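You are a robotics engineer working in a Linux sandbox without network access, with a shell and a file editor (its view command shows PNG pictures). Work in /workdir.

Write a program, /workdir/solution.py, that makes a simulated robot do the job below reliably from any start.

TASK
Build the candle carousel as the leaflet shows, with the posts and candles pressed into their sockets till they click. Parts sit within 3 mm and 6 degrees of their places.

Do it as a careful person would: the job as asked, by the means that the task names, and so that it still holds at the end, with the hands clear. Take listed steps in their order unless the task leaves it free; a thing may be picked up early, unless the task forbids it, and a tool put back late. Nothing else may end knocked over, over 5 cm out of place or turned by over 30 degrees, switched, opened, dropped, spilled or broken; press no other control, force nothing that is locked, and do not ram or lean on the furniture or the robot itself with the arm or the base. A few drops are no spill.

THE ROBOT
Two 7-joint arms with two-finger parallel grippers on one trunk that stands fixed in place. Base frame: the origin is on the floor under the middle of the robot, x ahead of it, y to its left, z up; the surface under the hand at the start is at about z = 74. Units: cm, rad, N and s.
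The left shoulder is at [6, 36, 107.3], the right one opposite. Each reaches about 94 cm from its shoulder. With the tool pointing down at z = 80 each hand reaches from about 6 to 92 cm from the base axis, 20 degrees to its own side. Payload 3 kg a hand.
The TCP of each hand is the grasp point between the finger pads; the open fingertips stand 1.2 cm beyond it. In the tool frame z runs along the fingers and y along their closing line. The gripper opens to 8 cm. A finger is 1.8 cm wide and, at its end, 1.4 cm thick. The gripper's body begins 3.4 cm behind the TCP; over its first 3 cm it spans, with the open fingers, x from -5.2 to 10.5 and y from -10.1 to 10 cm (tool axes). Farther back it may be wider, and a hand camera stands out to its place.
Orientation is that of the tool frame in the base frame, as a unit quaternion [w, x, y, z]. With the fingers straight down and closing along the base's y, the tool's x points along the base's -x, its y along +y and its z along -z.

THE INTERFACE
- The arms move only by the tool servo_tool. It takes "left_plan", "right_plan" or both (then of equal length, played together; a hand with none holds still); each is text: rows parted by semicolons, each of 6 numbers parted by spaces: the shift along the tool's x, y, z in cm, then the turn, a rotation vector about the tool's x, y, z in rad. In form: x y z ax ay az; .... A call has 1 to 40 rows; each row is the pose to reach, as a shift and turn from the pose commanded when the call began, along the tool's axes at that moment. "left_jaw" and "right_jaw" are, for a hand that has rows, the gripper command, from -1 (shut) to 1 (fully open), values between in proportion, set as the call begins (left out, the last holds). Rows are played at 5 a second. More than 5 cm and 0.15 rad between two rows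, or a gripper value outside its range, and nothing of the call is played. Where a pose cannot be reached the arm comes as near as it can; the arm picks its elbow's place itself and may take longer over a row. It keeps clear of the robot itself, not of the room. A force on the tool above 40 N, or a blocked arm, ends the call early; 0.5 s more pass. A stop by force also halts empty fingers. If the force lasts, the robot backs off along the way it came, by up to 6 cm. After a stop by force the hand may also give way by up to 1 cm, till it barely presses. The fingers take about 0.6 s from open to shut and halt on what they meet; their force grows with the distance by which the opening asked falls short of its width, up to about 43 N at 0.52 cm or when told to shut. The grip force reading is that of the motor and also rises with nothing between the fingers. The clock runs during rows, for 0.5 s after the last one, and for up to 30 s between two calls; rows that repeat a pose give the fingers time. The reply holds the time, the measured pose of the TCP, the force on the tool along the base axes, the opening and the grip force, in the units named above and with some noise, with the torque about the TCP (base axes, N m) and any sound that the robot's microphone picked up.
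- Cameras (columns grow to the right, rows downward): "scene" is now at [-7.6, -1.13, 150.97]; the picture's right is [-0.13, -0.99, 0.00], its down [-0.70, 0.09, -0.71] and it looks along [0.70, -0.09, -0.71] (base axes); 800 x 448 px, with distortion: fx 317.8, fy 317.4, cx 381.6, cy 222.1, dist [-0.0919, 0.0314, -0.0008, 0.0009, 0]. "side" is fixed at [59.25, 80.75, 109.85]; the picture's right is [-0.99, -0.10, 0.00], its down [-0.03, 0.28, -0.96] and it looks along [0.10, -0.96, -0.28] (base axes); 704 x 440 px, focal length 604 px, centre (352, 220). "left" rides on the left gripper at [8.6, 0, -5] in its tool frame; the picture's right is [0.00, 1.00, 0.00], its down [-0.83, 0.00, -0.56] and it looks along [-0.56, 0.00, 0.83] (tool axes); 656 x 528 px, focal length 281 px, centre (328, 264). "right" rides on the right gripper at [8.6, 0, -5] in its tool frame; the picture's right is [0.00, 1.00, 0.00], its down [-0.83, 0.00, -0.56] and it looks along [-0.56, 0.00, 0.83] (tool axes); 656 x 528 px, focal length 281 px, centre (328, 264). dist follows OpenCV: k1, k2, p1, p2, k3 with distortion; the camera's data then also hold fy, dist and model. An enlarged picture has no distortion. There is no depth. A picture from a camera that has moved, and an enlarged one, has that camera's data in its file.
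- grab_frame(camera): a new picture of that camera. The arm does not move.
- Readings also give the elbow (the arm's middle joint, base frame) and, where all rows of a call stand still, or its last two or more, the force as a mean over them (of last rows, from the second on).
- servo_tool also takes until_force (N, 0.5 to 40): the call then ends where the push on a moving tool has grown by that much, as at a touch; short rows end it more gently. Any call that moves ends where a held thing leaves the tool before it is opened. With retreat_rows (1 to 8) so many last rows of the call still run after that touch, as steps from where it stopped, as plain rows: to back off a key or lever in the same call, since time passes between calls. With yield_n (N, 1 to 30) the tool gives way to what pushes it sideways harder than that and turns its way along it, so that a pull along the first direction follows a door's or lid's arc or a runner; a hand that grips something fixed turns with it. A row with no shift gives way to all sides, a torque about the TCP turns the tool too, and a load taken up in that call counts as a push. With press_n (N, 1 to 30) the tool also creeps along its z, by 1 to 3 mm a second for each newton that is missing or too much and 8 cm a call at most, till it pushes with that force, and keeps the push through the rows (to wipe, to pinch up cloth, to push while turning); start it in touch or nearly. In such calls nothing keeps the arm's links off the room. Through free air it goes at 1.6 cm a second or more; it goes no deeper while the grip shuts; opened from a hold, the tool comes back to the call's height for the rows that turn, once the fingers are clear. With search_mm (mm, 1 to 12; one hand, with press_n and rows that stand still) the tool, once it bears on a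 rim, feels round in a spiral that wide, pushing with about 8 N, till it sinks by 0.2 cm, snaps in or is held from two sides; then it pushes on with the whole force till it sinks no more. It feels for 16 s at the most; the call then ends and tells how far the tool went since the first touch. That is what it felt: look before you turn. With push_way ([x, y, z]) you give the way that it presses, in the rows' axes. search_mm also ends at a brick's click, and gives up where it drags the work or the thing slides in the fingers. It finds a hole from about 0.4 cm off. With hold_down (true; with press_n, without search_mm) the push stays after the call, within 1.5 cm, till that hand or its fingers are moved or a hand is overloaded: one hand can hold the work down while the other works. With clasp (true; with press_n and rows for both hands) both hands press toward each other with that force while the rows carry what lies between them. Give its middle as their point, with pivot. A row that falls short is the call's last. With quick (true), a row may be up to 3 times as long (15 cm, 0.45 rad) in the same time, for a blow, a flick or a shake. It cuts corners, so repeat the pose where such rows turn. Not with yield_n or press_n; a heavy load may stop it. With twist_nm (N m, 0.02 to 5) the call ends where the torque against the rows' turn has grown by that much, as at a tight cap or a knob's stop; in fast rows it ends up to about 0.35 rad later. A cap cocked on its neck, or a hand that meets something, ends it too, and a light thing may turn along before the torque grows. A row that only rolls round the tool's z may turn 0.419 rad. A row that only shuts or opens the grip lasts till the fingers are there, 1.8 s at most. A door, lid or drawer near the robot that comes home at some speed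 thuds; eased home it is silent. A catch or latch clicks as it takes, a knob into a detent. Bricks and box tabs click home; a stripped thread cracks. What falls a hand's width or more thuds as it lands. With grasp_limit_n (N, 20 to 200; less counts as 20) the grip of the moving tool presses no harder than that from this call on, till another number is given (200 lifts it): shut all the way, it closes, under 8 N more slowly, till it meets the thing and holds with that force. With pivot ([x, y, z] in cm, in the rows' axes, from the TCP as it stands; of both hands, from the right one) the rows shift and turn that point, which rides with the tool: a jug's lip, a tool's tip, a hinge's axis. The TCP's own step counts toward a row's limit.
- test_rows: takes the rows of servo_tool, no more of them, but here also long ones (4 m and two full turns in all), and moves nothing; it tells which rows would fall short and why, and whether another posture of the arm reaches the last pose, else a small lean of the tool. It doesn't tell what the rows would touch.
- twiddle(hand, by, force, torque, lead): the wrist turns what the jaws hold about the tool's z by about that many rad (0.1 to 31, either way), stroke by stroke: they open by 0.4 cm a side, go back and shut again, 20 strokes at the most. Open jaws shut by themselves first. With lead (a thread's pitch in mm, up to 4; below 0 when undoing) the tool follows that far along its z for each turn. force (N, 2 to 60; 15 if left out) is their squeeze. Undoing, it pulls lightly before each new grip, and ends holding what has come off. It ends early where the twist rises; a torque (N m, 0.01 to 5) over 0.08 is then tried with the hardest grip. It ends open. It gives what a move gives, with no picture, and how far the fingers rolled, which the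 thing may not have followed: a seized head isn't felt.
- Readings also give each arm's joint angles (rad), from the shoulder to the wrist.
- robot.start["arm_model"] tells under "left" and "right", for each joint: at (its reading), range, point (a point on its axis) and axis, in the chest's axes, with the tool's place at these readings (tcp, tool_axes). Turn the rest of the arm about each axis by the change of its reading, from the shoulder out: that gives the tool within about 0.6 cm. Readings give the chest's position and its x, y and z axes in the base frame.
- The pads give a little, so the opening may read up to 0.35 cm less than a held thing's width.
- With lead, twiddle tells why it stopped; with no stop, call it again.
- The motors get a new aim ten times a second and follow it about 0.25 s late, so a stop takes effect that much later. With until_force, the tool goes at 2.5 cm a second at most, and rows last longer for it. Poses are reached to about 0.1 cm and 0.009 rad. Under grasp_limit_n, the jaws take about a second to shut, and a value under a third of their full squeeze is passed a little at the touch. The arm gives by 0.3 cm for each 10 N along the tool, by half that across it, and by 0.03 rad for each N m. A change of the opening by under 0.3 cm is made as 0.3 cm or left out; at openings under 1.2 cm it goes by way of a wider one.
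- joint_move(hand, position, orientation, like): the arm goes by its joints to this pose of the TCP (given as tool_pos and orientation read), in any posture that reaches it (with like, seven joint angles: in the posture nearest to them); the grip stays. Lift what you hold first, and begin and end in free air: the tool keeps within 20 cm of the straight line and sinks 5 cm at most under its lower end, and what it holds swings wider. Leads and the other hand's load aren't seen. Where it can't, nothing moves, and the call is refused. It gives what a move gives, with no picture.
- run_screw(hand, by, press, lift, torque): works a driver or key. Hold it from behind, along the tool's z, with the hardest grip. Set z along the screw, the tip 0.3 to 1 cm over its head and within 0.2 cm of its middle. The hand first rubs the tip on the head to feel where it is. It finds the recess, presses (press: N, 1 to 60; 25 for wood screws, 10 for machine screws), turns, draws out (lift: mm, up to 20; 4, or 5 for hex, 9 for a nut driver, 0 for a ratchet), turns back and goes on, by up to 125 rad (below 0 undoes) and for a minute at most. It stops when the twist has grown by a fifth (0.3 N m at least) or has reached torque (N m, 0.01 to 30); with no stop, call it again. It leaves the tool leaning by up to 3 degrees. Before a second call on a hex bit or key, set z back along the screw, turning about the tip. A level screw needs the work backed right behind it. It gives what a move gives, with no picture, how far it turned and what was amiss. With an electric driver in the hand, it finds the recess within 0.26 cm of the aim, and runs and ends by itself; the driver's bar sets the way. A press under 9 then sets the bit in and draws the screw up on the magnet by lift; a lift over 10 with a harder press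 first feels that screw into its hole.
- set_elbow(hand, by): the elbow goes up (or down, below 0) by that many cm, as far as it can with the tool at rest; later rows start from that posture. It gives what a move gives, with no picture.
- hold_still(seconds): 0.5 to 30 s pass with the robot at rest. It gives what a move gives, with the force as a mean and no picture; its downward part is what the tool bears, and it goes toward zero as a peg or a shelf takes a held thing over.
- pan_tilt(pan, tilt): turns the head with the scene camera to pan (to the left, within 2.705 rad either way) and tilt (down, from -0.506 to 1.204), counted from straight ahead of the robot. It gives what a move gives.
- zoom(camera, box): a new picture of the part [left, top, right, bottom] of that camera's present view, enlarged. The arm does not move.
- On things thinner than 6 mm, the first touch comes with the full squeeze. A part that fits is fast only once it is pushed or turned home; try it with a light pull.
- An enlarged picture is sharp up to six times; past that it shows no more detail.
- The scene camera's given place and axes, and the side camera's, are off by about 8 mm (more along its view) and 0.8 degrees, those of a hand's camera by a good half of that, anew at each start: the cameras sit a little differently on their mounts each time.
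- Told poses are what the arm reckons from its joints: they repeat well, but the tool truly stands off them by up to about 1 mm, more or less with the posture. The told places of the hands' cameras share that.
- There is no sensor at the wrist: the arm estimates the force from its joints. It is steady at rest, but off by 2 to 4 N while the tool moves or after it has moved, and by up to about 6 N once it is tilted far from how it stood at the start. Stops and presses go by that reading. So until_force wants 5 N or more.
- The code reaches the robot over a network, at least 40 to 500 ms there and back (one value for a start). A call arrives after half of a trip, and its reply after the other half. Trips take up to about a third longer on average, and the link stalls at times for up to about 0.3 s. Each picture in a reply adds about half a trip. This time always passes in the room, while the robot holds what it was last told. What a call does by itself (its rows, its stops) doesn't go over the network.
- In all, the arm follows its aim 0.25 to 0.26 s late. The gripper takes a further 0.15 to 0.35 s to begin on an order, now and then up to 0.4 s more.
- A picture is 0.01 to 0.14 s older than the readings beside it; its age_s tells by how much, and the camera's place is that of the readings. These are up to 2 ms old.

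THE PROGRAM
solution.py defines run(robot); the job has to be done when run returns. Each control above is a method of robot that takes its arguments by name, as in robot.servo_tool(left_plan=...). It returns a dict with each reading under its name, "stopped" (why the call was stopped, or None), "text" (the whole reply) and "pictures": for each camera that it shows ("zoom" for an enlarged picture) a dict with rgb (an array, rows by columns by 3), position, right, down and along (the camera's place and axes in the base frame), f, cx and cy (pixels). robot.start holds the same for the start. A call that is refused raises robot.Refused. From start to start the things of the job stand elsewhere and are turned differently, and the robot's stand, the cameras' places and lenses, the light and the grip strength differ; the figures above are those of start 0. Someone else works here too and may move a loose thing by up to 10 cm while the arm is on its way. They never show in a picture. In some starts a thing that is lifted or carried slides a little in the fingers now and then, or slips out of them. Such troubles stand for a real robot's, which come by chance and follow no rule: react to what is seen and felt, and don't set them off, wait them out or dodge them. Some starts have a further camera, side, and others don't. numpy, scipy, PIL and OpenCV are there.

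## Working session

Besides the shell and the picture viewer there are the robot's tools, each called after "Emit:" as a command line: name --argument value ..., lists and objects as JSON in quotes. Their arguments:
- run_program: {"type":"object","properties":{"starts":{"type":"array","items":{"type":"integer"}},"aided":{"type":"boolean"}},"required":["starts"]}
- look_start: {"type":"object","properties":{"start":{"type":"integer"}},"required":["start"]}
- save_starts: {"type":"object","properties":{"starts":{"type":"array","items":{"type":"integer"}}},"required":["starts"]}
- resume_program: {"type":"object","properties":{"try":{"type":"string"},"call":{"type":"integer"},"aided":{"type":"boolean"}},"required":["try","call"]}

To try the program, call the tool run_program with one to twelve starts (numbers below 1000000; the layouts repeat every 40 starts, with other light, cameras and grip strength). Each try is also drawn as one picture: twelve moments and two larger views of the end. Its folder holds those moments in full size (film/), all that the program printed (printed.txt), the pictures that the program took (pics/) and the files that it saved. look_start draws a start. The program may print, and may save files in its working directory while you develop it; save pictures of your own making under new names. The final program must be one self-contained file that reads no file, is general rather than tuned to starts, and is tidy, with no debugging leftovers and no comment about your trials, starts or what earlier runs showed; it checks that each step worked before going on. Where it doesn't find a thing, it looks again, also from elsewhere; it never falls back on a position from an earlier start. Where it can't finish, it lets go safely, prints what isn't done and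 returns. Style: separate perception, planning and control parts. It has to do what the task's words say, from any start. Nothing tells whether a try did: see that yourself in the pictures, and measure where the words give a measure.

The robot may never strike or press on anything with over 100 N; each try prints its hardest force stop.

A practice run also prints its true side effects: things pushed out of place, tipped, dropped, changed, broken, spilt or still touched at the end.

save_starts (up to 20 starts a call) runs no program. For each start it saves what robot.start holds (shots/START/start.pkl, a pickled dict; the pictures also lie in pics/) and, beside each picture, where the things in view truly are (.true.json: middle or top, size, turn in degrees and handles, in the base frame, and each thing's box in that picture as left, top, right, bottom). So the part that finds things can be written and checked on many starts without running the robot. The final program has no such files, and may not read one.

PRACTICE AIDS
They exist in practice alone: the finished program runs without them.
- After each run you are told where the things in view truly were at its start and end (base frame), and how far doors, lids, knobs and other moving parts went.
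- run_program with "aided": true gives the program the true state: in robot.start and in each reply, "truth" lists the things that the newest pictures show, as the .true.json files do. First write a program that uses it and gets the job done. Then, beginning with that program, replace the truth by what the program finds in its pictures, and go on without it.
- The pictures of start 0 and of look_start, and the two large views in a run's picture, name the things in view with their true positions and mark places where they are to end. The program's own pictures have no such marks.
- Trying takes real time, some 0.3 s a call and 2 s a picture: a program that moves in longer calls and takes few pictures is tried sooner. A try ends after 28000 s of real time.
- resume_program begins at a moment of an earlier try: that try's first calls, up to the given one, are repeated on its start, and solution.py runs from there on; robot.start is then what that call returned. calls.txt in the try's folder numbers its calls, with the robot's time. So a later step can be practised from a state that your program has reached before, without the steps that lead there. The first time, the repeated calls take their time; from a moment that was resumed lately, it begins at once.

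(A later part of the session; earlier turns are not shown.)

```bash
cd /workdir; cat dev/src/f_kin.py dev/src/g_plan.py
```

```text
# ======================================================================================
# Planning
# ======================================================================================

class Chain:
    """The joints of one arm."""
    PITCH, SWIVEL, ELBOW, ROLL = 1, 2, 3, 6
    STRETCHED = 0.47    # the elbow's reading when the arm is straight

    def __init__(self, model, chest):
        self.zero = np.array(model["at"])
        self.low, self.high = np.array(model["range"]).T
        # An upper arm that leans far back or swivels far tends to flip over at the shoulder.
        self.low[self.PITCH], self.low[self.SWIVEL], self.high[self.SWIVEL] = -0.4, -1.6, 1.6
        self.points = apply(chest, model["point"])
        self.axes = unit(model["axis"]) @ chest[:3, :3].T
        self.tool = chest @ pose(model["tcp"], np.array(model["tool_axes"]).T)

    def forward(self, joints):
        """The tool's pose, and a point and the direction of each joint's axis."""
        turn, shift = np.eye(3), np.zeros(3)
        points, axes = np.empty((7, 3)), np.empty((7, 3))
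        for i, change in enumerate(joints - self.zero):
            points[i], axes[i] = turn @ self.points[i] + shift, turn @ self.axes[i]
            turn = turn @ rot(self.axes[i] * change)
            shift = points[i] - turn @ self.points[i]
        return pose(shift, turn) @ self.tool, points, axes

    def follow(self, goal, seed):
        """Joint angles near the seed that reach the goal, whatever the limits; None if too far."""
        joints = np.array(seed, float)
        for _ in range(20):
            tool, points, axes = self.forward(joints)
            error = np.r_[(goal[:3, 3] - tool[:3, 3]) / 30,
                          cv2.Rodrigues(goal[:3, :3] @ tool[:3, :3].T)[0].ravel()]
            if np.linalg.norm(error) < 1e-3:
                return joints
            jacobian = np.vstack([np.cross(axes, tool[:3, 3] - points).T / 30, axes.T])
            step = jacobian.T @ np.linalg.solve(jacobian @ jacobian.T + 1e-4 * np.eye(6), error)
            joints += step * min(1, 0.5 / np.abs(step).max())
            joints[self.ELBOW] = max(joints[self.ELBOW], self.STRETCHED + 0.02)
        return None

    def reach(self, goal, seed):
        """Like follow, but the wrist may roll either way round to get there."""
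        seed = np.array(seed, float)
        seed[self.ROLL] += yaw_of(goal @ inv(self.forward(seed)[0]))
        joints = self.follow(goal, seed)
        if joints is not None:
            middle = (self.low[self.ROLL] + self.high[self.ROLL]) / 2
            joints[self.ROLL] = middle + wrap(joints[self.ROLL] - middle)
        return joints

    def slack(self, joints):
        """How far the joints are from their limits and the arm from being straight."""
        if joints is None:
            return -1.0
        return min((joints - self.low).min(), (self.high - joints).min(),
                   joints[self.ELBOW] - self.STRETCHED)

    def forearm(self, joints):
        """Points along the middle of the forearm and the wrist."""
        tool, points, _ = self.forward(joints)
        elbow, wrist, back = points[3], points[5], apply(tool, -20.7 * EZ)
        return np.vstack([np.linspace(elbow, wrist, 8), (wrist + back) / 2, back])


class Leg:
    """A straight way of the tool, along which it turns about the vertical and tips evenly."""

    def __init__(self, start, goal, long_way=False):
        self.start, self.goal = start, goal
        self.twist = yaw_of(goal @ inv(start))
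        self.tip = rotvec(rot(-self.twist * EZ) @ goal[:3, :3] @ start[:3, :3].T)
        if long_way:
            self.twist -= math.copysign(2 * math.pi, self.twist)
        self.shift = goal[:3, 3] - start[:3, 3]
        self.length = np.linalg.norm(self.shift)
        self.turn = math.hypot(self.twist, np.linalg.norm(self.tip))

    def at(self, share):
        return pose(self.start[:3, 3] + share * self.shift,
                    rot(share * self.twist * EZ) @ rot(share * self.tip) @ self.start[:3, :3])

    def steps(self, length, turn):
        """How many steps of at most this length and turn it takes."""
        return max(1, math.ceil(self.length / length), math.ceil(self.turn / turn))

    def poses(self, length, turn):
        count = self.steps(length, turn)
        return [self.at((i + 1) / count) for i in range(count)]


class Space:
    """The room that one arm has among the things and, if it is given, the other arm."""
    ARM_RADIUS, ARM_MARGIN = 6.0, 3.0
    HAND_BALLS = np.array([(0, -7.5, -6.5), (0, 0, -6.5), (0, 7.5, -6.5), (6.5, 0, -6.5),
                           (0, 0, -2), (0, 0, -14)])

    def __init__(self, chain, things, other_arm=None):
        self.chain, self.other_arm = chain, other_arm
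        self.points = np.concatenate([thing.cloud for thing in things])
        self.tree = cKDTree(self.points)

    @staticmethod
    def balls(chain, tool, joints):
        """Middles of balls of the arm's radius that fill the hand and the forearm."""
        return np.vstack([apply(tool, Space.HAND_BALLS), chain.forearm(joints)])

    def room(self, tool, joints, gap, load=None):
        """The least distance to anything but the table, up to a few cm; load is a cloud of points
        in the tool frame."""
        shape = hand_shape(round(gap, 1))
        near = apply(inv(tool), self.points)
        near = near[((near > shape.bounds[0] - 4) & (near < shape.bounds[1] + 4)).all(1)]
        rooms = [solid.distance(near).min(initial=4) for solid in shape.solids]
        rooms.append(self.nearest(self.chain.forearm(joints), 10) - self.ARM_RADIUS)
        if load is not None:
            rooms.append(self.nearest(apply(tool, load), 4))
        if self.other_arm is not None:
            apart_by = cdist(self.balls(self.chain, tool, joints), self.other_arm).min()
            rooms.append(apart_by - 2 * self.ARM_RADIUS - self.ARM_MARGIN)
        return min(rooms)

    def nearest(self, points, most):
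        return min(self.tree.query(points, distance_upper_bound=most)[0].min(), most)


def over_table(tool, gap, load=None):
    """How high the lowest point of the hand and its load is above the table."""
    points = hand_shape(round(gap, 1)).cloud
    return apply(tool, points if load is None else np.vstack([points, load]))[:, 2].min() - TABLE


def plan_route(space, start, joints, goal, gap, load, margin):
    """Legs that take the tool to the goal, as low as is safe; None if there is no such way."""
    chain = space.chain
    end_joints = chain.reach(goal, joints)
    if end_joints is None:
        return None

    def room(tool, angles):
        return min(space.room(tool, angles, gap, load), over_table(tool, gap, load))

    ends = [(start, room(start, joints)), (goal, room(goal, end_joints))]

    def needed(tool):
        """Near its ends a route may be as tight as they are."""
        return min(margin, *(end_room - 0.2 + 0.3 * math.dist(tool[:2, 3], end[:2, 3])
                             + 1.5 * np.linalg.norm(tool[:3, :3] - end[:3, :3])
                             for end, end_room in ends))

    def passable(legs, need):
        angles, least_slack = joints, min(0.06, chain.slack(joints) - 0.02)
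        for tool in (tool for leg in legs for tool in leg.poses(2.5, 0.2)):
            angles = chain.follow(tool, angles)
            if chain.slack(angles) < least_slack or room(tool, angles) < need(tool):
                return False
        return True

    def at_height(tool, height):
        return shifted(tool, (height - tool[2, 3]) * EZ)

    roll = end_joints[chain.ROLL] - joints[chain.ROLL]
    likely = abs(Leg(start, goal).twist - roll) > math.pi
    for long_way in (likely, not likely):
        direct = [Leg(start, goal, long_way)]
        if passable(direct, lambda tool: margin + 1.5):
            return direct
        for height in np.arange(max(start[2, 3], goal[2, 3]), CEILING, 1.5):
            up, over = at_height(start, height), at_height(goal, height)
            legs = [Leg(start, up), Leg(up, over, long_way), Leg(over, goal)]
            legs = [leg for leg in legs if leg.length > 0.01 or leg.turn > 0.001]
            if passable(legs, needed):
                return legs
    return None


CEILING = TABLE + 46
HOVER = 0.7             # how far above its entry a part is lined up
SITE_YAW = -35 * DEG    # the line of the posts, along the left arm's reach
SPINS = np.arange(24) * 15 * DEG


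def stance_cost(space, seed, tool, gap, lift):
    """How awkward it is to come straight down by lift to this pose; infinite if it can't be."""
    chain = space.chain
    if over_table(tool, gap) < 0.12:
        return math.inf
    joints = chain.reach(tool, seed)
    slack, room = chain.slack(joints), 4.0
    for height in np.linspace(0, lift, 4):
        raised = shifted(tool, height * EZ)
        joints = chain.follow(raised, joints) if slack > 0 else None
        slack = min(slack, chain.slack(joints))
        if slack < 0.12 or (room := min(room, space.room(raised, joints, gap))) < 0.12:
            return math.inf
    above = min(space.room(shifted(raised, height * EZ), joints, gap) for height in (3, 6, 9))
    return (4 * max(0, 0.5 - slack) + 1.5 * max(0, 1.6 - room) + 0.5 * max(0, 2 - above)
            + 0.1 * abs(joints[chain.ROLL] + 0.3))


class Transfer:
    """How a part gets to a seat: hold is the tool's pose in the part, roll a small lean of the
    tool for the sake of reach, and goal the pose that the part is given."""

    def __init__(self, cost, hand, part, hold, roll, seat, goal):
        self.cost, self.hand, self.part, self.hold, self.roll = cost, hand, part, hold, roll
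        self.seat, self.goal = seat, goal

    @property
    def pick(self):
        return self.part.at @ self.hold @ pose(rotation=rot(self.roll * EX))


def opening(kind):
    return kind.width + 1.5


def plan_transfer(hand, world, part, seats):
    """The least awkward way for a hand to take the part to one of the seats, or None."""
    kind, gap, seed = part.kind, opening(part.kind), hand.joints
    space = Space(hand.chain, world.things(*world.family(part)))
    itself = Space(hand.chain, [part])
    turns = np.arange(kind.folds) * kind.period if kind.folds else SPINS
    costs, best = {}, None

    def cost_of(tool, lift):
        key = (tool.round(2) + 0.0).tobytes()
        if key not in costs:
            costs[key] = stance_cost(space, seed, tool, gap, lift)
        return costs[key]

    for rank, pitch in enumerate(kind.pitches):
        if best and best.cost < 0.4 * rank:
            break
        for spin in (0, math.pi) if kind.flats else SPINS:
            hold = pose(kind.grip, tool_axes(spin, pitch))
            if itself.room(part.at @ hold, seed, gap) < 0.05:
                continue
            picks = [Transfer(0.4 * rank + 1.5 * (kind is VANE and spin > 0), hand, part, hold,
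                              roll * DEG, None, None)
                     for roll in ((0, -4, 4) if kind.flats and part.host else (0,))]
            for pick in picks:
                pick.cost += cost_of(pick.pick, 6) + 4 * abs(pick.roll)
            pick = min(picks, key=lambda transfer: transfer.cost)
            if pick.cost >= (best.cost if best else math.inf):
                continue
            for seat, turn in itertools.product(seats, turns):
                goal = seat.at @ flat(0, 0, 0, turn)
                cost = pick.cost + cost_of(goal @ hold, kind.entry + 4)
                if cost < (best.cost if best else math.inf):
                    best = Transfer(cost, hand, part, hold, pick.roll, seat, goal)
    return best


def viewpoints(hand, space, target, keys, blockers, other_eye=None):
    """Poses of the tool from which the hand's camera sees the key points round a target, the best
    first. With another camera's place given, they look at the target from another side."""
    eye_now = (hand.tool @ hand.mount)[:3, 3]
    rated = []
    for heading, dip, distance in itertools.product(SPINS, np.array([22, 35, 48]) * DEG,
                                                    (25, 31, 37)):
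        sight = rot(heading * EZ) @ rot(dip * EY) @ EX
        eye = target - distance * sight
        if hand.sign * (eye - target)[1] < 4:
            continue
        axes = tool_axes(heading, max(0, 45 * DEG - dip))
        cost = distance / 12 + math.dist(eye, eye_now) / 40
        if other_eye is not None:
            cost += 6 * abs(sight @ unit(target - other_eye)) ** 2
        rated.append((cost, eye, pose(eye - axes @ hand.mount[:3, 3], axes)))
    found = []
    for cost, eye, tool in sorted(rated, key=lambda entry: entry[0]):
        if len(found) >= 3 and cost > found[2][0]:
            break
        joints = hand.chain.reach(tool, hand.joints)
        if (hand.chain.slack(joints) < 0.25 or over_table(tool, OPEN) < 3
                or space.room(tool, joints, OPEN) < 3):
            continue
        hidden = np.any([blocker.hides(keys, eye) for blocker in blockers], axis=0)
        found = sorted([*found, (cost + 8 * hidden.mean(), tool)], key=lambda entry: entry[0])
    return [tool for _, tool in found[:6]]


def key_points(kind, at):
    """Points on the foot of a part at this pose, and under them where it will enter."""
    cloud = kind.shape.cloud
    foot = cloud[(cloud[:, 2] < kind.shape.bounds[0, 2] + 1.0)
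                 & (np.hypot(cloud[:, 0], cloud[:, 1]) < (1 if kind is VANE else 10))]
    if kind is CROSSBAR:
        foot = foot[np.abs(foot[:, 0]) > 6]
    points = apply(at, foot[some(np.arange(len(foot)), 24)])
    return np.vstack([points, points - (HOVER - 0.2) * EZ])


def sweep(base, site):
    """The base at some points of its way to a site."""
    return [Thing(base.shape, at) for at in Leg(base.at, site).poses(3, 9)]


def well_placed(base):
    """Whether both arms reach all of the base's sockets where it stands."""
    x, y = base.at[:2, 3]
    return x < 70 and -13 < y < 5 and abs(wrap(yaw_of(base.at) - SITE_YAW, math.pi)) < 25 * DEG


def plan_site(world, base):
    """A pose for the base near the robot's middle, and the loose parts that are in its way."""
    yaw = yaw_of(base.at) + wrap(SITE_YAW - yaw_of(base.at), math.pi)
    others = world.things(*world.family(base))
    options = []
    for x, y, _ in grid((65, 68), (-11, 3), 1.0):
        site = flat(x, y, base.at[2, 3], yaw)
        way = cKDTree(np.linspace(base.at[:2, 3], (x, y), 8))
        hit = [thing for thing in others if way.query(thing.cloud[::5, :2])[0].min() < 13.0]
        if all(isinstance(thing, Part) and not thing.host for thing in hit):
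            options.append((x + abs(y + 2) / 2 + 6 * len(hit), site, hit))
    if not options:
        raise Trouble("there is no room for the base")
    return min(options, key=lambda option: option[0])[1:]


def plan_slide(hands, world, base, site):
    """The least awkward way to slide the base to the site by one of its wooden sockets."""
    plans = []
    for hand in hands:
        space = Space(hand.chain, world.things(base))
        for end, spin in itertools.product((0, math.pi), SPINS[::2]):
            hold = flat(0, 0, 0, end) @ pose(BASE.grip, tool_axes(spin))
            start = hand.chain.reach(base.at @ hold, hand.joints)
            if start is None or hand.chain.slack(hand.chain.follow(site @ hold, start)) < 0.3:
                continue
            cost = sum(stance_cost(space, hand.joints, at @ hold, opening(BASE), 6)
                       for at in (base.at, site))
            plans.append(Transfer(cost + 0.3 * (1 + math.cos(spin)), hand, base, hold, 0, None, site))
    plans = [plan for plan in plans if plan.cost < math.inf]
    if not plans:
        raise Trouble("neither hand reaches the base")
    return min(plans, key=lambda plan: plan.cost)


def free_spots(world, part, keep_clear, views):
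    """Some seats on the bare table, well clear of all things, for a part that is in the way."""
    clouds = [thing.cloud[::4, :2] for thing in (*world.things(part), *keep_clear)]
    tree = cKDTree(np.concatenate(clouds))
    table = Thing(None, flat(0, 0, TABLE))
    ring = 3.5 * np.c_[np.cos(SIXTHS), np.sin(SIXTHS), 0 * SIXTHS]
    spots = []
    for (x, y, _), yaw in itertools.product(grid((58, 76), WORK_AREA[1], 2.0), (0, math.pi / 2)):
        outline = apply(flat(x, y, TABLE, yaw), part.shape.cloud[::15] * (1, 1, 0))
        if tree.query(outline[:, :2])[0].min() < 4:
            continue
        around = (outline[:, None] + ring).reshape(-1, 3)
        bare = np.max([view.like(view.project(around)[0], GREY, 2) for view in views], axis=0)
        if bare.min() > 0.5:
            spots.append((-math.dist((x, y), part.middle[:2]), flat(x, y, 0, yaw)))
    return [Seat(part.kind, table, at) for _, at in apart(spots, 6, 4)]
```

```bash
cd /workdir; cat dev/src/h_control.py dev/src/z_debug.py
```

```text
# ======================================================================================
# Control
# ======================================================================================

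class Trouble(Exception):
    """A step did not go as planned; the job looks again and has another go."""


class Lost(Trouble):
    """A part is not where it was thought to be."""

    def __init__(self, part, how):
        super().__init__(f"the {part.kind.name} {how}")
        self.part = part


class Link:
    """The robot and its newest readings."""

    def __init__(self, robot):
        self.robot, self.readings = robot, robot.start

    def call(self, name, **arguments):
        try:
            reply = getattr(self.robot, name)(**arguments)
        except self.robot.Refused as refusal:
            raise Trouble(f"{name} was refused: {refusal}") from refusal
        if "left_tool_pos" in reply:
            self.readings = reply
        return reply


class Hand:
    """One arm with its gripper and its camera."""
    ROW_LENGTH, ROW_TURN = 4.5, 0.14

    def __init__(self, link, side):
        self.link, self.side = link, side
        self.sign = 1 if side == "left" else -1
        start = link.readings
        chest = pose(start["chest position"], np.array(start["chest axes"]).T)
        self.chain = Chain(start["arm_model"][side], chest)
        self.lens = View(start["pictures"][side])
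        self.told_mount = inv(self.tool) @ self.lens.at
        self.fix = np.eye(4)    # the camera's true pose in the frame of its told one
        self.white = 128.0
        self.aim = self.tool    # the pose that the arm was last told, which rows are counted from
        self.other = None
        self.load, self.grip = None, None    # the part in the fingers, and its pose in the tool

    def reading(self, name):
        return self.link.readings[f"{self.side}_{name}"]

    @property
    def tool(self):
        w, x, y, z = self.reading("orientation")
        return pose(self.reading("tool_pos"), Rotation.from_quat([x, y, z, w]).as_matrix())

    @property
    def joints(self):
        return np.array(self.reading("joint angles"))

    @property
    def gap(self):
        return self.reading("finger_gap")

    @property
    def mount(self):
        return self.told_mount @ self.fix

    @property
    def body(self):
        return Thing(hand_shape(round(self.gap, 1)), self.tool)

    def picture(self, points=None, margin=1.0):
        """A new picture, enlarged to show these points with a margin."""
        if points is None:
            picture = self.link.call("grab_frame", camera=self.side)["pictures"][self.side]
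        else:
            self.lens.at = self.tool @ self.mount
            box = self.lens.window(points, margin)
            picture = self.link.call("zoom", camera=self.side, box=box)["pictures"]["zoom"]
        fingers = Thing(hand_shape(round(self.gap, 1), camera=False), self.tool)
        return View(picture, self.fix, self.white, [fingers, self.other.body])

    def play(self, poses, gap=None, **options):
        """Runs the tool through the poses, in as many calls as that takes."""
        if gap is not None:
            options[f"{self.side}_jaw"] = float(np.clip(2 * gap / OPEN - 1, -1, 1))
        while True:
            back = inv(self.aim)
            rows = [np.r_[(back @ goal)[:3, 3], rotvec(back @ goal)] for goal in poses[:40]]
            rows = list(itertools.takewhile(lambda row: np.linalg.norm(row[3:]) < 2.8, rows))
            options[f"{self.side}_plan"] = "; ".join(
                " ".join(f"{value:.4f}" for value in row) for row in rows)
            reply = self.link.call("servo_tool", **options)
            lag = Leg(poses[len(rows) - 1], self.tool)
            self.aim = self.tool if reply["stopped"] else lag.at(0.3 * (lag.length < 0.35))
            poses = poses[len(rows):]
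            self.mind_load()
            if reply["stopped"] or not poses:
                return reply

    def mind_load(self):
        """Carries the part in the fingers along, and notices when it is gone."""
        if not self.load:
            return
        part = self.load
        part.at = self.tool @ self.grip
        if self.gap < part.kind.width - 0.6:
            self.load, part.held = None, False
            raise Lost(part, "slipped out of the fingers")

    def glide(self, leg, gap=None):
        """Follows a leg through free air, starting and ending gently."""
        for _ in range(2):
            count = leg.steps(self.ROW_LENGTH / 1.5, self.ROW_TURN / 1.5)
            shares = np.arange(1, count + 1) / count
            reply = self.play([leg.at(share * share * (3 - 2 * share)) for share in shares], gap)
            leg = Leg(self.tool, leg.goal)
            if leg.length < 0.5 and leg.turn < 0.04 and not reply["stopped"]:
                return
            self.aim = self.tool
            if reply["stopped"] or leg.length > 3:
                break
        raise Trouble(f"the {self.side} arm fell short of its goal")

    def feel(self, goal, force, row=0.5):
        """Goes slowly to a pose, unless it meets this force; tells how much of the way is left."""
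        leg = Leg(self.aim, goal)
        reply = self.play(leg.poses(row, 0.04), until_force=force)
        left = (goal[:3, 3] - self.tool[:3, 3]) @ unit(leg.shift)
        if reply["stopped"] and leg.length > 0.1:
            self.aim = leg.at(1 - left / leg.length)
        return left

    def shift(self, way, force, row=0.5):
        return self.feel(shifted(self.aim, way), force, row)

    def wiggle(self, way):
        """Feels round in a small spiral till the part in the fingers sinks along the way."""
        push_way = [float(value) for value in way @ self.aim[:3, :3]]
        self.play([self.aim] * 2, press_n=8, search_mm=3, push_way=push_way)
        self.aim = self.tool

    def press(self, way, force):
        """Pushes with this force; tells whether something was heard to click."""
        self.shift((0.9 + force / 15) * way, force, row=0.15)
        return any(sound in self.link.readings["text"] for sound in ("snap", "click"))

    def raise_elbow(self):
        """Brings the elbow back up when many turns of the tool have swung it aside."""
        if abs(self.joints[self.chain.SWIVEL]) > 0.7:
            self.link.call("set_elbow", hand=self.side, by=15)

    def set_gap(self, gap):
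        self.play([self.aim] * 4, gap)

    def grasp(self, part, grip):
        """Shuts the fingers on a part that has this pose in the tool frame."""
        self.set_gap(0)
        if abs(self.gap - part.kind.width) > 0.4:
            self.set_gap(opening(part.kind))
            raise Lost(part, "was not between the fingers")
        self.load, self.grip, part.held = part, grip, True

    def release(self):
        part, self.load = self.load, None
        part.held = False
        self.set_gap(opening(part.kind))




# ---- development hooks
import pickle as _pk, time as _tm, traceback as _tb
np.set_printoptions(suppress=True, precision=2, linewidth=200)
_LOG = open('log.txt', 'w'); _N = [0]; _T0 = _tm.time()
def _log(*a):
    print(*a, file=_LOG, flush=True)
_print = print
def print(*a, **k):
    _print(*a, **k)
    if 'file' not in k: _print('##', *a, file=_LOG, flush=True)
_vi = View.__init__
def _vinit(s, picture, *a, **k):
    _vi(s, picture, *a, **k); s.picture = picture
View.__init__ = _vinit
_call = Link.call
_TRUTH = {}
def _lcall(s, name, **a):
    import sys
    r = _call(s, name, **a); _N[0] += 1
    f = sys._getframe(1); st = []
    while f is not None and len(st) < 9:
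        if f.f_code.co_name not in ('play', 'shift', '_lcall', 'run', 'build', 'advance', 'glide', 'follow', 'picture', '<listcomp>', '<module>') and f.f_globals is globals(): st.append(f.f_code.co_name)
        f = f.f_back
    side = 'left' if 'left_plan' in a else 'right' if 'right_plan' in a else a.get('camera', a.get('hand'))
    line = f"{_N[0]} t={r.get('t')} {name[:5]} {side} {'<'.join(st[:3])}"
    if name not in ('zoom', 'grab_frame') and side in ('left', 'right'):
        line += f" n={a.get(side + '_plan', '').count(';') + 1} {({k: (round(v, 2) if isinstance(v, float) else v) for k, v in a.items() if 'plan' not in k}) or ''} p={r[side + '_tool_pos']} F={r[side + '_ft_force']} gap={r[side + '_finger_gap']} q={np.round(r[side + '_joint angles'], 1)}"
    ex = [l for l in r['text'].split('\n') if l.strip() and 'joints allow' not in l and 'stops so far' not in l and not l.startswith(('t:', 'left_', 'right_', 'chest', 'head', 'truth'))]
    if name not in ('zoom', 'grab_frame') and (ex or r['stopped']): line += f"\n      TEXT {ex} STOP {r['stopped']}"
    if r.get('truth'): _TRUTH['t'] = r['truth']
    _log(line)
    return r
Link.call = _lcall
def _name(t):
    return t.kind.name if hasattr(t, 'kind') else 'rack'
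def _draw(v, things, blockers, label):
    im = np.clip(v.rgb, 0, 255).astype(np.uint8)[..., ::-1].copy()
    for t in things:
        e, o = visible_edges(v, t, [*things, *blockers], most=700)
        for (x, y), k in zip(v.project(e.point)[0], o): cv2.circle(im, (int(x * 16), int(y * 16)), 12, (255, 255, 0) if k else (255, 0, 0), -1, cv2.LINE_AA, 4)
    cv2.putText(im, label, (4, 14), 0, .5, (0, 255, 255), 1)
    return im
_fit = World.fit
def _wfit(s, views, things, freedoms, *a, **k):
    import sys
    who = sys._getframe(1).f_code.co_name; who = sys._getframe(2).f_code.co_name if who.startswith('fit_') else who; al = s.things()
    _pk.dump(dict(who=who, views=[dict(picture=v.picture, at=v.at, white=np.median((v.picture['rgb'][::9, ::9] + 1e-6) / (v.rgb[::9, ::9] + 1e-6) * 128, axis=(0, 1)), hands=[b.at for b in v.blockers], gaps=[float(b.shape.solids[-2].bounds[0, 1] * 2) for b in v.blockers]) for v in views],
                  world=[(_name(t), t.at, al.index(t.host) if getattr(t, 'host', None) in al else None) for t in al], things=[al.index(t) for t in things if t in al], truth=_TRUTH.get('t')), open(f'fit_{_N[0]:03d}.pkl', 'wb'))
    r = _fit(s, views, things, freedoms, *a, **k)
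    _log('   FIT', who, [(_name(t), round(float(x), 2), np.round(t.middle, 2).tolist(), round(yaw_of(t.at) / DEG, 1), round(lean_of(t.at) / DEG, 1)) for t, x in zip(things, r)], 'moves', [np.r_[f.value[:3], f.value[3:] / DEG] for f in freedoms])
    for t in things:
        c = [x for x in _TRUTH.get('t', []) if _name(t) in x['name'] and 'centre' in x]
        if c:
            x = min(c, key=lambda x: math.dist(x['centre'], t.middle)); _log('      TRUE', _name(t), x['centre'], x['yaw'], x['tilt'], x['foot_top_z'])
    cv2.imwrite(f'fit_{_N[0]:03d}.jpg', np.hstack([_draw(v, things, al, f'{_N[0]} {who} {np.round(r, 2)}') for v in views]), [1, 88])
    return r
World.fit = _wfit
_run = run
def run(robot):
    try:
        _run(robot)
    except Exception:
        print(' | '.join(l.strip() for l in _tb.format_exc().split('\n') if l.strip() and '~' not in l and '^' not in l)[-420:])
    print('calls', _N[0], 'real', round(_tm.time() - _T0), 'cpu', round(_tm.process_time()))
```

```bash
cd /workdir; cat dev/src/j_job.py; cat dev/fake.py dev/off.py dev/lg.sh
```

```text
# ======================================================================================
# The job
# ======================================================================================

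# Where the left hand looks from at first: position, heading and tilt. The right hand mirrors it.
SURVEY = [((64, 20, 108), 0, 0), ((67, 4, 100), -10, 22), ((62, 12, 102), -20, -22),
          ((67, 16, 102), 70, 0), ((68, 10, 102), -90, 0), ((59, 8, 102), -160, 0)]
LOOKOUTS = [((63, 18, 106), -12, 0), ((68, 19, 106), -75, 0), ((64, 30, 104), 30, 0)]
REST = ((60, 46, 104), 0, 0)
PATIENCE = 14           # how many troubles the job puts up with
SEEN = 0.55             # the share of its outline by which a thing counts as seen


def station(hand, position, heading, tilt):
    x, y, z = position
    return pose((x, hand.sign * y, z), tool_axes(hand.sign * heading * DEG, tilt * DEG))


class Job:
    def __init__(self, robot):
        link = Link(robot)
        self.hands = left, right = Hand(link, "left"), Hand(link, "right")
        left.other, right.other = right, left
        self.world = World()
        self.overviews = []
        self.stages = []        # the leaflet's steps, each a list of seats
        self.transfer = None    # the last one that was begun
        self.doubted = []       # parts that are not where the world has them

    # ---- getting about

    def space(self, hand, *more):
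        other = hand.other
        carried = self.world.family(hand.load) if hand.load else []
        return Space(hand.chain, [*self.world.things(*carried), *more],
                     Space.balls(other.chain, other.tool, other.joints))

    def route(self, hand, goal, gap, margin=1.5):
        load = apply(hand.grip, hand.load.shape.cloud) if hand.load else None
        return plan_route(self.space(hand), hand.tool, hand.joints, goal, max(gap or 0, hand.gap),
                          load, margin)

    def travel(self, hand, goal, gap=None):
        """Takes the tool to a pose through free air, and sets the fingers on the way."""
        legs = self.route(hand, goal, gap)
        if legs is None and not hand.other.load:
            self.rest(hand.other)
            legs = self.route(hand, goal, gap)
        if legs is None:
            legs = self.route(hand, goal, gap, margin=0.7)
        if legs is None:
            self.rest(hand)
            legs = self.route(hand, goal, gap, margin=0.7)
        if legs is None:
            raise Trouble(f"there is no free way for the {hand.side} arm")
        self.follow(hand, legs, gap)

    def follow(self, hand, legs, gap):
        for number, leg in enumerate(legs):
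            hand.glide(leg, gap if number == min(1, len(legs) - 1) else None)
        if gap is not None and abs(hand.gap - gap) > 0.4:
            hand.set_gap(gap)

    def rest(self, hand):
        """Takes a hand aside, where it is in nothing's way."""
        goal = station(hand, *REST)
        if hand.load:
            goal[:3, :3] = rot(-yaw_of(hand.tool @ inv(goal)) * EZ) @ hand.tool[:3, :3]
        if Leg(hand.tool, goal).length > 1:
            self.follow(hand, self.route(hand, goal, None) or [], None)

    def watch(self, hand, target, keys, worker_at=None):
        """Brings a hand's camera to where it sees the key points round a target. The other hand
        may be about to work there, with its tool at worker_at."""
        worker = hand.other
        blockers, space, eye = self.world.things(worker.load), self.space(hand), None
        if worker_at is not None:
            joints = worker.chain.reach(worker_at, worker.joints)
            space.other_arm = np.vstack([space.other_arm,
                                         Space.balls(worker.chain, worker_at, joints)])
            blockers.append(Thing(hand_shape(2.0), worker_at))
            eye = (worker_at @ worker.mount)[:3, 3]
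        for tool in viewpoints(hand, space, target, keys, blockers, eye):
            if math.dist(tool[:3, 3], hand.tool[:3, 3]) < 4 and hand.gap > OPEN - 0.5:
                return
            legs = self.route(hand, tool, OPEN)
            if legs:
                return self.follow(hand, legs, OPEN)
        raise Trouble(f"the {hand.side} hand finds no place to look from")

    def back_off(self, hand):
        """Lifts a hand from whatever it was doing."""
        if hand.load and hand.load.kind is BASE:
            hand.release()
        if hand.tool[2, 3] < TABLE + 27:
            hand.shift(6 * EZ, 15, row=1.0)
        if hand.load:
            self.rest(hand)

    # ---- looking

    def survey(self):
        """Finds the kit, and from the same pictures how each camera sits on its hand."""
        def go(hand, goal):
            hand.glide(Leg(hand.tool, goal, abs(hand.chain.reach(goal, hand.joints)[6]
                                                - hand.joints[6]) > math.pi), OPEN)

        for hand in self.hands:
            go(hand, station(hand, *REST))
        views_by_hand = []
        for hand in self.hands:
            views = []
            for place in SURVEY:
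                go(hand, station(hand, *place))
                if not views:
                    hand.white = table_colour(hand.picture())
                views.append(hand.picture())
            views_by_hand.append(views)
            go(hand, station(hand, *REST))
        self.world, fixes, missing = read_table(views_by_hand)
        if missing:
            raise Trouble("not found: " + ", ".join(missing))
        for hand, fix in zip(self.hands, fixes):
            hand.fix = hand.fix @ fix
        self.overviews = [views[0] for views in views_by_hand]
        self.stages = leaflet(self.world)

    def take_stock(self):
        """Gets the hands clear, checks the loose parts, and looks for those that have gone."""
        world = self.world
        for hand in self.hands:
            self.back_off(hand)
        eyes = [hand for hand in self.hands if not hand.load]
        for number, lookout in enumerate(LOOKOUTS):
            for hand in eyes:
                self.travel(hand, station(hand, *lookout), OPEN)
            views = [hand.picture() for hand in eyes]
            if number == 0:
                self.overviews = views
                self.doubted += [part for part in world.parts if not part.host and not part.held
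                                 and part not in self.doubted
                                 and world.fit_loose(views, part) < SEEN]
            self.doubted = [part for part in self.doubted if not self.search(eyes, views, part)]
            if not self.doubted:
                return
        raise Trouble("not found: " + ", ".join(part.kind.name for part in self.doubted))

    def search(self, eyes, views, part):
        """Looks closely at the likeliest places of a part; tells whether it is at one of them."""
        world, before = self.world, part.at
        part.host = part.seat = None
        for at in likely_places(world, views, part):
            world.move(part, at)
            close = [eye.picture(part.cloud, 2.5) for eye in eyes]
            if world.fit_loose(close, part) > SEEN + 0.1:
                return True
        world.move(part, before)
        return False

    def refresh(self, hand, part):
        """Measures a part anew with the hand that is about to take it."""
        world, kind = self.world, part.kind
        before = part.hold_point
        view = hand.picture(part.cloud, 1.5)
        if part.host:
            if kind is SPINDLE:
                part.at = part.at @ flat(0, 0, 0, hub_turn(view, part, []))
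            freedom = world.freedom(part, (0.2, 0.2, 0.06, 0.02, 0.02, 0.05), pose(before))
            found = world.fit([view], [part], [freedom])[0]
        else:
            found = world.fit_loose([view], part)
        if found < SEEN:
            raise Lost(part, "is not where it was")
        return math.dist(before, part.hold_point)

    # ---- handling

    def pick(self, transfer):
        """Grasps a part and lifts it clear of where it stood."""
        hand, part = transfer.hand, transfer.part
        self.transfer = transfer
        self.take_hold(transfer)
        depth, way = 0, EZ
        if part.host:
            depth = part.host.cloud[:, 2].max() - part.point(0, 0, part.shape.bounds[0, 2])[2]
            way = part.at[:3, 2]
        part.host = part.seat = None
        if hand.shift((depth + 1.3) * way, 15) > 0.5:
            raise Trouble(f"the {part.kind.name} does not come free")

    def take_hold(self, transfer):
        hand, part = transfer.hand, transfer.part
        self.travel(hand, shifted(transfer.pick, 6 * EZ), opening(part.kind))
        if self.refresh(hand, part) > 1.0:
            raise Trouble(f"the {part.kind.name} has been moved")
        hand.glide(Leg(hand.tool, shifted(transfer.pick, 5 * EZ)))
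        if hand.feel(transfer.pick, 8) > 0.3:
            raise Lost(part, "could not be reached")
        hand.grasp(part, inv(transfer.hold))

    def withdraw(self, hand):
        hand.release()
        hand.glide(Leg(hand.tool, shifted(hand.tool, 6 * EZ)))
        hand.raise_elbow()

    def choose(self, part, seats):
        plans = [plan_transfer(hand, self.world, part, seats) for hand in self.hands]
        plans = [plan for plan in plans if plan]
        if not plans:
            raise Trouble(f"neither hand can take the {part.kind.name} to its place")
        return min(plans, key=lambda plan: plan.cost - 0.03 * plan.hand.sign * part.middle[1])

    # ---- making room

    def bring_base(self):
        """Slides the base to where both arms reach all of its sockets. If a part is in the way,
        picks up that one instead."""
        world = self.world
        base = world.of_kind(BASE)[0]
        site, in_the_way = plan_site(world, base)
        if in_the_way:
            part = in_the_way[0]
            spots = free_spots(world, part, sweep(base, site), self.overviews)
            return self.pick(self.choose(part, spots))
        transfer = plan_slide(self.hands, world, base, site)
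        hand = transfer.hand
        self.take_hold(transfer)
        hand.play(Leg(hand.tool, transfer.goal @ transfer.hold).poses(0.8, 0.05))
        self.withdraw(hand)
        self.refresh(hand, base)

    def set_down(self, hand, goal):
        """Stands the part in the fingers on the table."""
        self.travel(hand, shifted(goal, 2 * EZ) @ inv(hand.grip))
        hand.shift(-2.1 * EZ, 7, row=0.25)
        self.withdraw(hand)

    # ---- building

    def fetch(self, seats):
        """Picks up a part for one of these seats."""
        kind = seats[0].kind
        part = min((p for p in self.world.of_kind(kind) if not p.seat),
                   key=lambda p: (p.host in self.world.racks, p.middle[0]))
        transfer = self.choose(part, seats)
        self.attend(transfer)
        self.pick(transfer)

    def attend(self, transfer):
        """Brings the other hand to where it sees a part go into its seat."""
        hand, kind = transfer.hand, transfer.part.kind
        hover = shifted(transfer.seat.nearest(transfer.goal), (kind.entry + HOVER) * EZ)
        keys = key_points(kind, hover)
        try:
            self.watch(hand.other, keys.mean(0), keys, hover @ transfer.hold)
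        except Trouble:
            self.rest(hand)
            self.watch(hand.other, keys.mean(0), keys, hover @ transfer.hold)

    def deliver(self, transfer):
        """Puts the part in the fingers into its seat."""
        hand, part, seat = transfer.hand, transfer.part, transfer.seat
        if not seat.guides:
            return self.set_down(hand, transfer.goal)
        self.attend(transfer)
        self.check_guides(hand.other, seat)
        goal = seat.nearest(transfer.goal)
        self.travel(hand, shifted(goal, (part.kind.entry + HOVER + 1.5) * EZ) @ inv(hand.grip))
        self.attend(transfer)
        self.line_up(hand, seat)
        self.insert(hand, seat)
        part.host, part.seat = seat.host, seat
        self.withdraw(hand)
        self.check_seated(hand, part)

    def check_guides(self, hand, seat):
        """Measures the carousel as far as it is built."""
        world = self.world
        base = world.of_kind(BASE)[0]
        view = hand.picture(np.vstack([base.cloud, seat.at[:3, 3]]), 1.5)
        if world.fit_loose([view], base) < SEEN:
            raise Lost(base, "is not where it was")

    def line_up(self, hand, seat):
        """Brings the part in the fingers right over its seat, by the pictures of both hands."""
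        part, kind = hand.load, hand.load.kind
        hand.shift(-1.5 * EZ, 7)
        for _ in range(4):
            target = key_points(kind, part.at).mean(0)
            views = [eye.picture(target, kind.window) for eye in (hand, hand.other)]
            in_fingers = Freedom((0.3, 0.06, 0.3, 0.012, 0.05, 0.02), (part, hand.tool))
            if self.world.fit_at_seat(views, part, in_fingers, seat) < SEEN:
                raise Trouble(f"the {kind.name} or its place is not seen")
            hand.grip = inv(hand.tool) @ part.at
            goal = seat.nearest(part.at) @ flat(0, 0, kind.entry + HOVER)
            change = Leg(part.at, goal)
            if hand.feel(goal @ inv(hand.grip), 7) > 0.3:
                hand.shift(0.7 * EZ, 15)
            elif np.hypot(*change.shift[:2]) < 0.2 and change.length < 0.4 and change.turn < 0.03:
                return
        raise Trouble(f"the {kind.name} does not come over its place")

    def insert(self, hand, seat):
        """Lowers the part into its seat and, where it has to click, presses it home."""
        part, kind, down = hand.load, hand.load.kind, -seat.at[:3, 2]

        def lower_to(height, row):
            """Tells whether the part got down to about this height above its seat."""
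            for stuck in (False, True):
                if stuck:
                    hand.wiggle(down)
                hand.shift((seat.error(part.at)[1] - height + 0.5) * down, 7, row)
                if seat.error(part.at)[1] < height + kind.proud:
                    return True
            return False

        marks = ((kind.entry - 1.2, 0.15), (2.6, 0.5), (0, 0.15)) if kind is SPINDLE else ((0, 0.15),)
        if not all(lower_to(*mark) for mark in marks):
            hand.shift(-(kind.entry + HOVER - seat.error(part.at)[1]) * down, 15)
            raise Trouble(f"the {kind.name} does not go in")
        part.clicked = kind.clicks and any(hand.press(down, force) for force in (26, 34))

    def check_seated(self, hand, part):
        """Makes sure that a part that was let go of sits in its seat."""
        seat, kind, world = part.seat, part.kind, self.world
        views = [eye.picture(part.cloud, 1.5) for eye in (hand, hand.other)]
        fits = []
        for at in (seat.nearest(part.at), part.at):
            world.move(part, at)
            play = world.freedom(part, (0.15, 0.15, 0.3, 0.03, 0.03, 0.08))
            fits.append((world.fit_at_seat(views, part, play, seat), part.at))
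            if fits[-1][0] > 0.8:
                break
        found, at = max(fits, key=lambda fit: fit[0])
        world.move(part, at)
        print(kind.name, round(found, 2), np.round(seat.error(part.at), 2), part.clicked or '')
        if found < SEEN:
            raise Lost(part, "is not in its place")
        if not seat.holds(part.at) or kind.clicks and not part.clicked:
            part.seat = None
            raise Trouble(f"the {kind.name} does not sit right")

    def open_seats(self):
        """The free seats of the first step of the leaflet that is not done."""
        taken = [part.seat for part in self.world.parts]
        stages = ([seat for seat in stage if seat not in taken] for stage in self.stages)
        return next((seats for seats in stages if seats), [])

    def advance(self):
        """Does the next thing that is to be done; tells whether there was one."""
        if any(hand.load for hand in self.hands):
            self.deliver(self.transfer)
        elif not well_placed(self.world.of_kind(BASE)[0]) and not self.world.of_kind(POST)[0].seat:
            self.bring_base()
        elif self.open_seats():
            self.fetch(self.open_seats())
        else:
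            return False
        return True

    def build(self):
        """Works through the leaflet; after any trouble it looks again before it goes on."""
        for _ in range(PATIENCE):
            try:
                if self.stages:
                    self.take_stock()
                else:
                    self.survey()
                while self.advance():
                    pass
                for hand in self.hands:
                    self.rest(hand)
                return
            except Trouble as trouble:
                print(trouble)
                if isinstance(trouble, Lost):
                    self.doubted.append(trouble.part)


def run(robot):
    Job(robot).build()
"""Dry run of the planning with a kinematic stand-in for the robot; perception is skipped."""
exec(open('/workdir/dev/off.py').read())
class Fake:
    class Refused(Exception): pass
    def __init__(s,n):
        s.start=pickle.load(open(f'/workdir/shots/{n}/start.pkl','rb')); s.r=dict(s.start); s.n=0; s.rows=0
        chest=pose(s.start["chest position"],np.array(s.start["chest axes"]).T)
        s.ch={h:Chain(s.start['arm_model'][h],chest) for h in('left','right')}; s.q={h:np.array(s.start[h+'_joint angles']) for h in s.ch}
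        s.T={h:s.ch[h].forward(s.q[h])[0] for h in s.ch}; s.upd(); s.start=dict(s.r); s.minslack=9; s.maxsw=0
    def upd(s):
        for h in s.ch:
            x,y,z,w=Rotation.from_matrix(s.T[h][:3,:3]).as_quat(); s.r[h+'_tool_pos']=s.T[h][:3,3].copy(); s.r[h+'_orientation']=[w,x,y,z]; s.r[h+'_joint angles']=s.q[h].copy()
    def servo_tool(s,**a):
        s.n+=1
        for h in s.ch:
            if h+'_plan' in a:
                T0=s.T[h]; prev=T0
                for row in a[h+'_plan'].split(';'):
                    v=np.array(row.split(),float); T=T0@pose(v[:3],rot(v[3:])); s.rows+=1
                    assert math.dist(T[:3,3],prev[:3,3])<5 and np.linalg.norm(rotvec(T@inv(prev)))<.15; prev=T
                    q=s.ch[h].follow(T,s.q[h]); sl=s.ch[h].slack(q); s.minslack=min(s.minslack,sl)
                    if sl<0: print('   !! limit',h,T[:3,3],q); break
                    s.q[h]=q; s.T[h]=T; s.maxsw=max(s.maxsw,abs(q[2]))
                if h+'_jaw' in a: s.r[h+'_finger_gap']=max((a[h+'_jaw']+1)*4,s.width)
        s.upd(); return dict(s.r,stopped=None,text='click')
    def set_elbow(s,hand,by):
        q=s.q[hand].copy()
        for i in range(30):
            q[2]*=.85; q=s.ch[hand].follow(s.T[hand],q)
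        s.q[hand]=q; s.upd(); return dict(s.r,stopped=None,text='')
    width=0
def truthworld(n):
    T=[]
    for f in glob.glob(f'/workdir/shots/{n}/pics/*.true.json'):
        for t in json.load(open(f))['things']:
            if not any(x['name']==t['name'] and x['centre']==t['centre'] for x in T): T.append(t)
    w=World()
    for k in(BASE,TURNTABLE,CROSSBAR,TREE):
        w.parts+=[Part(k,flat(*t['centre'][:2],TABLE,t['yaw']*DEG)) for t in T if k.name in t['name']]
    for r,at in zip(RACKS,(flat(89,18.5,74,math.pi/2),flat(75,-33.5,74),flat(78.5,32,74))):
        b=Thing(r.shape,at); w.racks.append(b); w.parts+=[Part(k,at@s,b) for k,s in r.slots]
    return w
class Bare:
    def project(s,p): return p,None
    def like(s,p,c,b): return (p[:,0]>53.8)*1.
class Dry(Job):
    def survey(s):
        s.world=truthworld(s.n); s.overviews=[Bare()]; s.stages=leaflet(s.world)
        for h in s.hands: h.glide(Leg(h.tool,station(h,*REST)),OPEN)
    def refresh(s,hand,part): s.hands[0].link.robot.width=part.kind.width; return 0
    def take_stock(s): raise RuntimeError('trouble')
    def check_guides(s,*a): pass
    def line_up(s,*a): pass
    def insert(s,hand,seat): hand.shift(-seat.error(hand.load.at)[1]*EZ,7)
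    def check_seated(s,*a): pass
    def choose(s,part,seats):
        t0=time.time(); t=Job.choose(s,part,seats); hd=lambda T:round(yaw_of(T@inv(pose(rotation=tool_axes(0))))/DEG)
        if VERB: print(' ',part.kind.name,t.hand.side,'cost %.2f'%t.cost,'pick',t.pick[:3,3],hd(t.pick),'tilt',round(180-lean_of(t.pick)/DEG),'roll',round(t.roll/DEG),'place',(t.goal@t.hold)[:3,3],hd(t.goal@t.hold),'%.1fs'%(time.time()-t0))
        s.worst=max(s.worst,(t.cost,part.kind.name)); return t
    def watch(s,hand,*a):
        t0=time.time(); Job.watch(s,hand,*a)
        if VERB: print('      watch',hand.tool[:3,3],round(yaw_of(hand.tool@inv(pose(rotation=tool_axes(0))))/DEG),round(180-lean_of(hand.tool)/DEG),np.array([h.joints[2] for h in s.hands]),'%.1fs'%(time.time()-t0))
if __name__=='__main__':
    import traceback
    VERB=len(sys.argv)==2
    for n in map(int,sys.argv[1:]):
        r=Fake(n); j=Dry(r); j.n=n; j.worst=(0,''); t0=time.time()
        try: j.build()
        except RuntimeError: pass
        print(n,'calls',r.n,'rows',r.rows,'minslack %.2f'%r.minslack,'swivel %.2f'%r.maxsw,'worst',j.worst,'site',j.world.parts[0].at[:2,3],'%.0fs'%(time.time()-t0))
import sys,pickle,glob,time,json
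for _f in ('a_geom','b_solids','c_parts','d_vision','e_world','f_kin','g_plan','h_control','j_job'): exec(compile(open(f'/workdir/dev/src/{_f}.py').read(),_f+'.py','exec'))
np.set_printoptions(suppress=True,precision=2,linewidth=200)
KINDS={k.name:k for k in(BASE,TURNTABLE,TREE,POST,CANDLE,CROSSBAR,SPINDLE,VANE)}
def draw(v,things,blockers=(),sc=1,label=''):
    im=cv2.resize(np.clip(v.rgb,0,255).astype(np.uint8)[...,::-1].copy(),None,fx=sc,fy=sc,interpolation=cv2.INTER_CUBIC if sc>=1 else cv2.INTER_AREA)
    for t in things:
        e,o=visible_edges(v,t,[*things,*blockers],most=3000)
        for (x,y),k in zip(v.project(e.point)[0],o): cv2.circle(im,(int(((x+.5)*sc-.5)*16),int(((y+.5)*sc-.5)*16)),12,(255,255,0) if k else (255,0,0),-1,cv2.LINE_AA,4)
    cv2.putText(im,label,(4,14),0,.5,(0,255,255),1)
    return im
def sheet(ims,out='/workdir/view/a.png',nc=3):
    h=max(i.shape[0] for i in ims); w=max(i.shape[1] for i in ims); nc=min(nc,len(ims))
    M=np.zeros((h*((len(ims)+nc-1)//nc),w*nc,3),np.uint8)
    for k,i in enumerate(ims): M[k//nc*h:k//nc*h+i.shape[0],k%nc*w:k%nc*w+i.shape[1]]=i
    cv2.imwrite(out,M)
def loadfit(run,n):
    d=pickle.load(open(f'/workdir/runs/{run}/fit_{n:03d}.pkl','rb')); w=World(); al=[]
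    for i,(name,at,host) in enumerate(d['world']):
        t=Thing(min(RACKS,key=lambda r:abs(r.shape.bounds[1,0]-(8.5 if at[0,3]>85 else 13 if at[1,3]<0 else 10.5))).shape,at) if name=='rack' else Part(KINDS[name],at); al.append(t); (w.racks if name=='rack' else w.parts).append(t)
    for t,(name,at,host) in zip(al,d['world']):
        if host is not None: t.host=al[host]
    V=[]
    for x in d['views']:
        v=View(x['picture'],white=x['white'],blockers=[Thing(hand_shape(round(g,1),camera=bool(i)),at) for i,(at,g) in enumerate(zip(x['hands'],x['gaps']))]); v.at=x['at']; V.append(v)
    return w,V,[al[i] for i in d['things']],d
def loadsurvey(run):
    out=[]
    if run.startswith('006'):
        d=pickle.load(open(f'/workdir/runs/{run}/survey.pkl','rb')); return [[View(p,white=table_colour(View(q[0]))) for p in q] for q in(d[:6],d[6:])]
    for side in('left','right'):
        fs=[f for f in sorted(glob.glob(f'/workdir/runs/{run}/pics/*_{side}.png')) if '/000_' not in f][:7]
        P=[dict(json.load(open(f[:-3]+'json')),rgb=cv2.imread(f)[...,::-1]) for f in fs]
        w=table_colour(View(P[0])); out.append([View(p,white=w) for p in P[1:]])
    return out
#!/bin/bash
# lg.sh run pattern before after : the log round a pattern
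grep -m${5:-1} -B${3:-10} -A${4:-2} -- "$2" /workdir/runs/$1/log.txt | sed 's/the force on the tool changed by as much.*/…/; s/moves \[/mv[/; s/array(//g' | cut -c1-${W:-210}
```

View /workdir/start0/pics/000_scene.png

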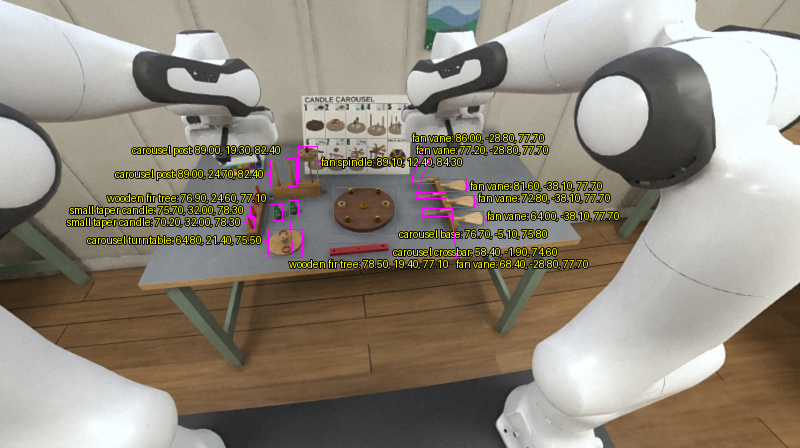

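```bash
cd /workdir/dev; timeout 500 python3 fake.py 0 2>&1 | tail -40
```

```text
  crossbar left cost 0.34 pick [58.4  -1.9  75.45] -90 tilt 0 roll 0 place [60.   40.   75.45] -90 0.3s
  turntable left cost 0.48 pick [64.8 21.4 76.6] -92 tilt 0 roll 0 place [65.   -2.   79.05] -50 1.4s
      watch [ 69.78 -20.23  88.77] 105 23 [0.23 0.62] 0.4s
      watch [ 69.78 -20.23  88.77] 105 23 [0.24 0.62] 0.4s
      watch [ 75.35 -20.19  96.16] 120 10 [0.16 0.54] 0.4s
  tree left cost 0.97 pick [76.9 24.6 78.1] 58 tilt 10 roll 0 place [62.88 -5.03 81.25] -110 2.5s
      watch [ 75.35 -20.19  96.16] 120 10 [0.17 0.54] 0.1s
      watch [ 75.35 -20.19  96.16] 120 10 [-0.31  0.54] 0.2s
      watch [ 58.71 -20.48 100.87] 75 0 [0.49 0.47] 0.2s
  tree left cost 0.12 pick [78.5 19.4 78.1] -25 tilt 0 roll 0 place [67.12  1.03 81.25] -110 1.1s
      watch [ 60.77 -22.41  91.04] 75 23 [0.52 0.53] 0.3s
      watch [ 67.06 -19.78  96.19] 90 10 [0.09 0.42] 0.2s
      watch [ 67.06 -19.78  96.19] 90 10 [0.39 0.42] 0.2s
  post left cost 0.05 pick [89.  24.7 87.2] -45 tilt 25 roll 0 place [58.77  2.36 88.38] -50 1.1s
      watch [ 58.78 -16.38  88.59] 90 23 [0.41 0.6 ] 0.2s
      watch [ 58.78 -16.38  88.59] 90 23 [0.3 0.6] 0.1s
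      watch [ 58.78 -16.38  88.59] 90 23 [0.4 0.6] 0.1s
  post left cost 0.60 pick [89.  19.3 87.2] -60 tilt 32 roll 0 place [71.23 -6.36 88.38] -65 1.3s
      watch [ 66.38 -24.45  88.59] 75 23 [0.43 0.47] 0.2s
      watch [ 66.38 -24.45  88.59] 75 23 [0.47 0.47] 0.1s
      watch [ 66.38 -24.45  88.59] 75 23 [0.5  0.47] 0.1s
  candle left cost 0.41 pick [70.25 32.   79.7 ] -30 tilt 12 roll 0 place [65.09  6.85 80.88] -80 1.9s
      watch [ 65.03  -9.18 100.66] 90 0 [0.05 0.37] 0.2s
      watch [ 65.03  -9.18 100.66] 90 0 [0.16 0.37] 0.1s
      watch [ 65.03  -9.18 100.66] 90 0 [0.42 0.37] 0.1s
  candle left cost 0.43 pick [75.75 32.   79.7 ] 0 tilt 12 roll 0 place [56.72 -5.11 80.88] 10 1.4s
      watch [ 70.57 -13.18 100.66] 150 0 [0.44 0.48] 0.1s
      watch [ 70.57 -13.18 100.66] 150 0 [-0.03  0.48] 0.1s
      watch [ 68.83 -26.2   90.84] 120 23 [0.  0.4] 0.5s
  candle left cost 0.51 pick [81.25 32.   79.7 ] 0 tilt 12 roll 0 place [73.28  1.11 80.88] -140 1.3s
      watch [ 79.53 -22.37  90.84] 105 23 [0.01 0.34] 0.4s
      watch [ 79.53 -22.37  90.84] 105 23 [0.01 0.34] 0.1s
      watch [ 79.53 -22.37  90.84] 105 23 [0.57 0.34] 0.1s
  candle left cost 1.00 pick [86.75 32.   79.7 ] -30 tilt 12 roll 0 place [ 64.91 -10.85  80.88] 25 1.3s
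      watch [ 77.03 -31.93  90.84] 120 23 [0.58 0.35] 0.2s
      watch [ 77.03 -31.93  90.84] 120 23 [0.19 0.35] 0.2s
      watch [ 80.38 -15.05 100.66] 165 0 [-0.04  0.38] 0.3s
  crossbar left cost 0.16 pick [60.   40.   75.35] -90 tilt 0 roll 0 place [65.   -2.   90.93] -35 0.1s
the right hand finds no place to look from
0 calls 145 rows 982 minslack 0.35 swivel 0.62 worst (np.float64(1.0033153097076595), 'candle') site [65. -2.] 33s
```

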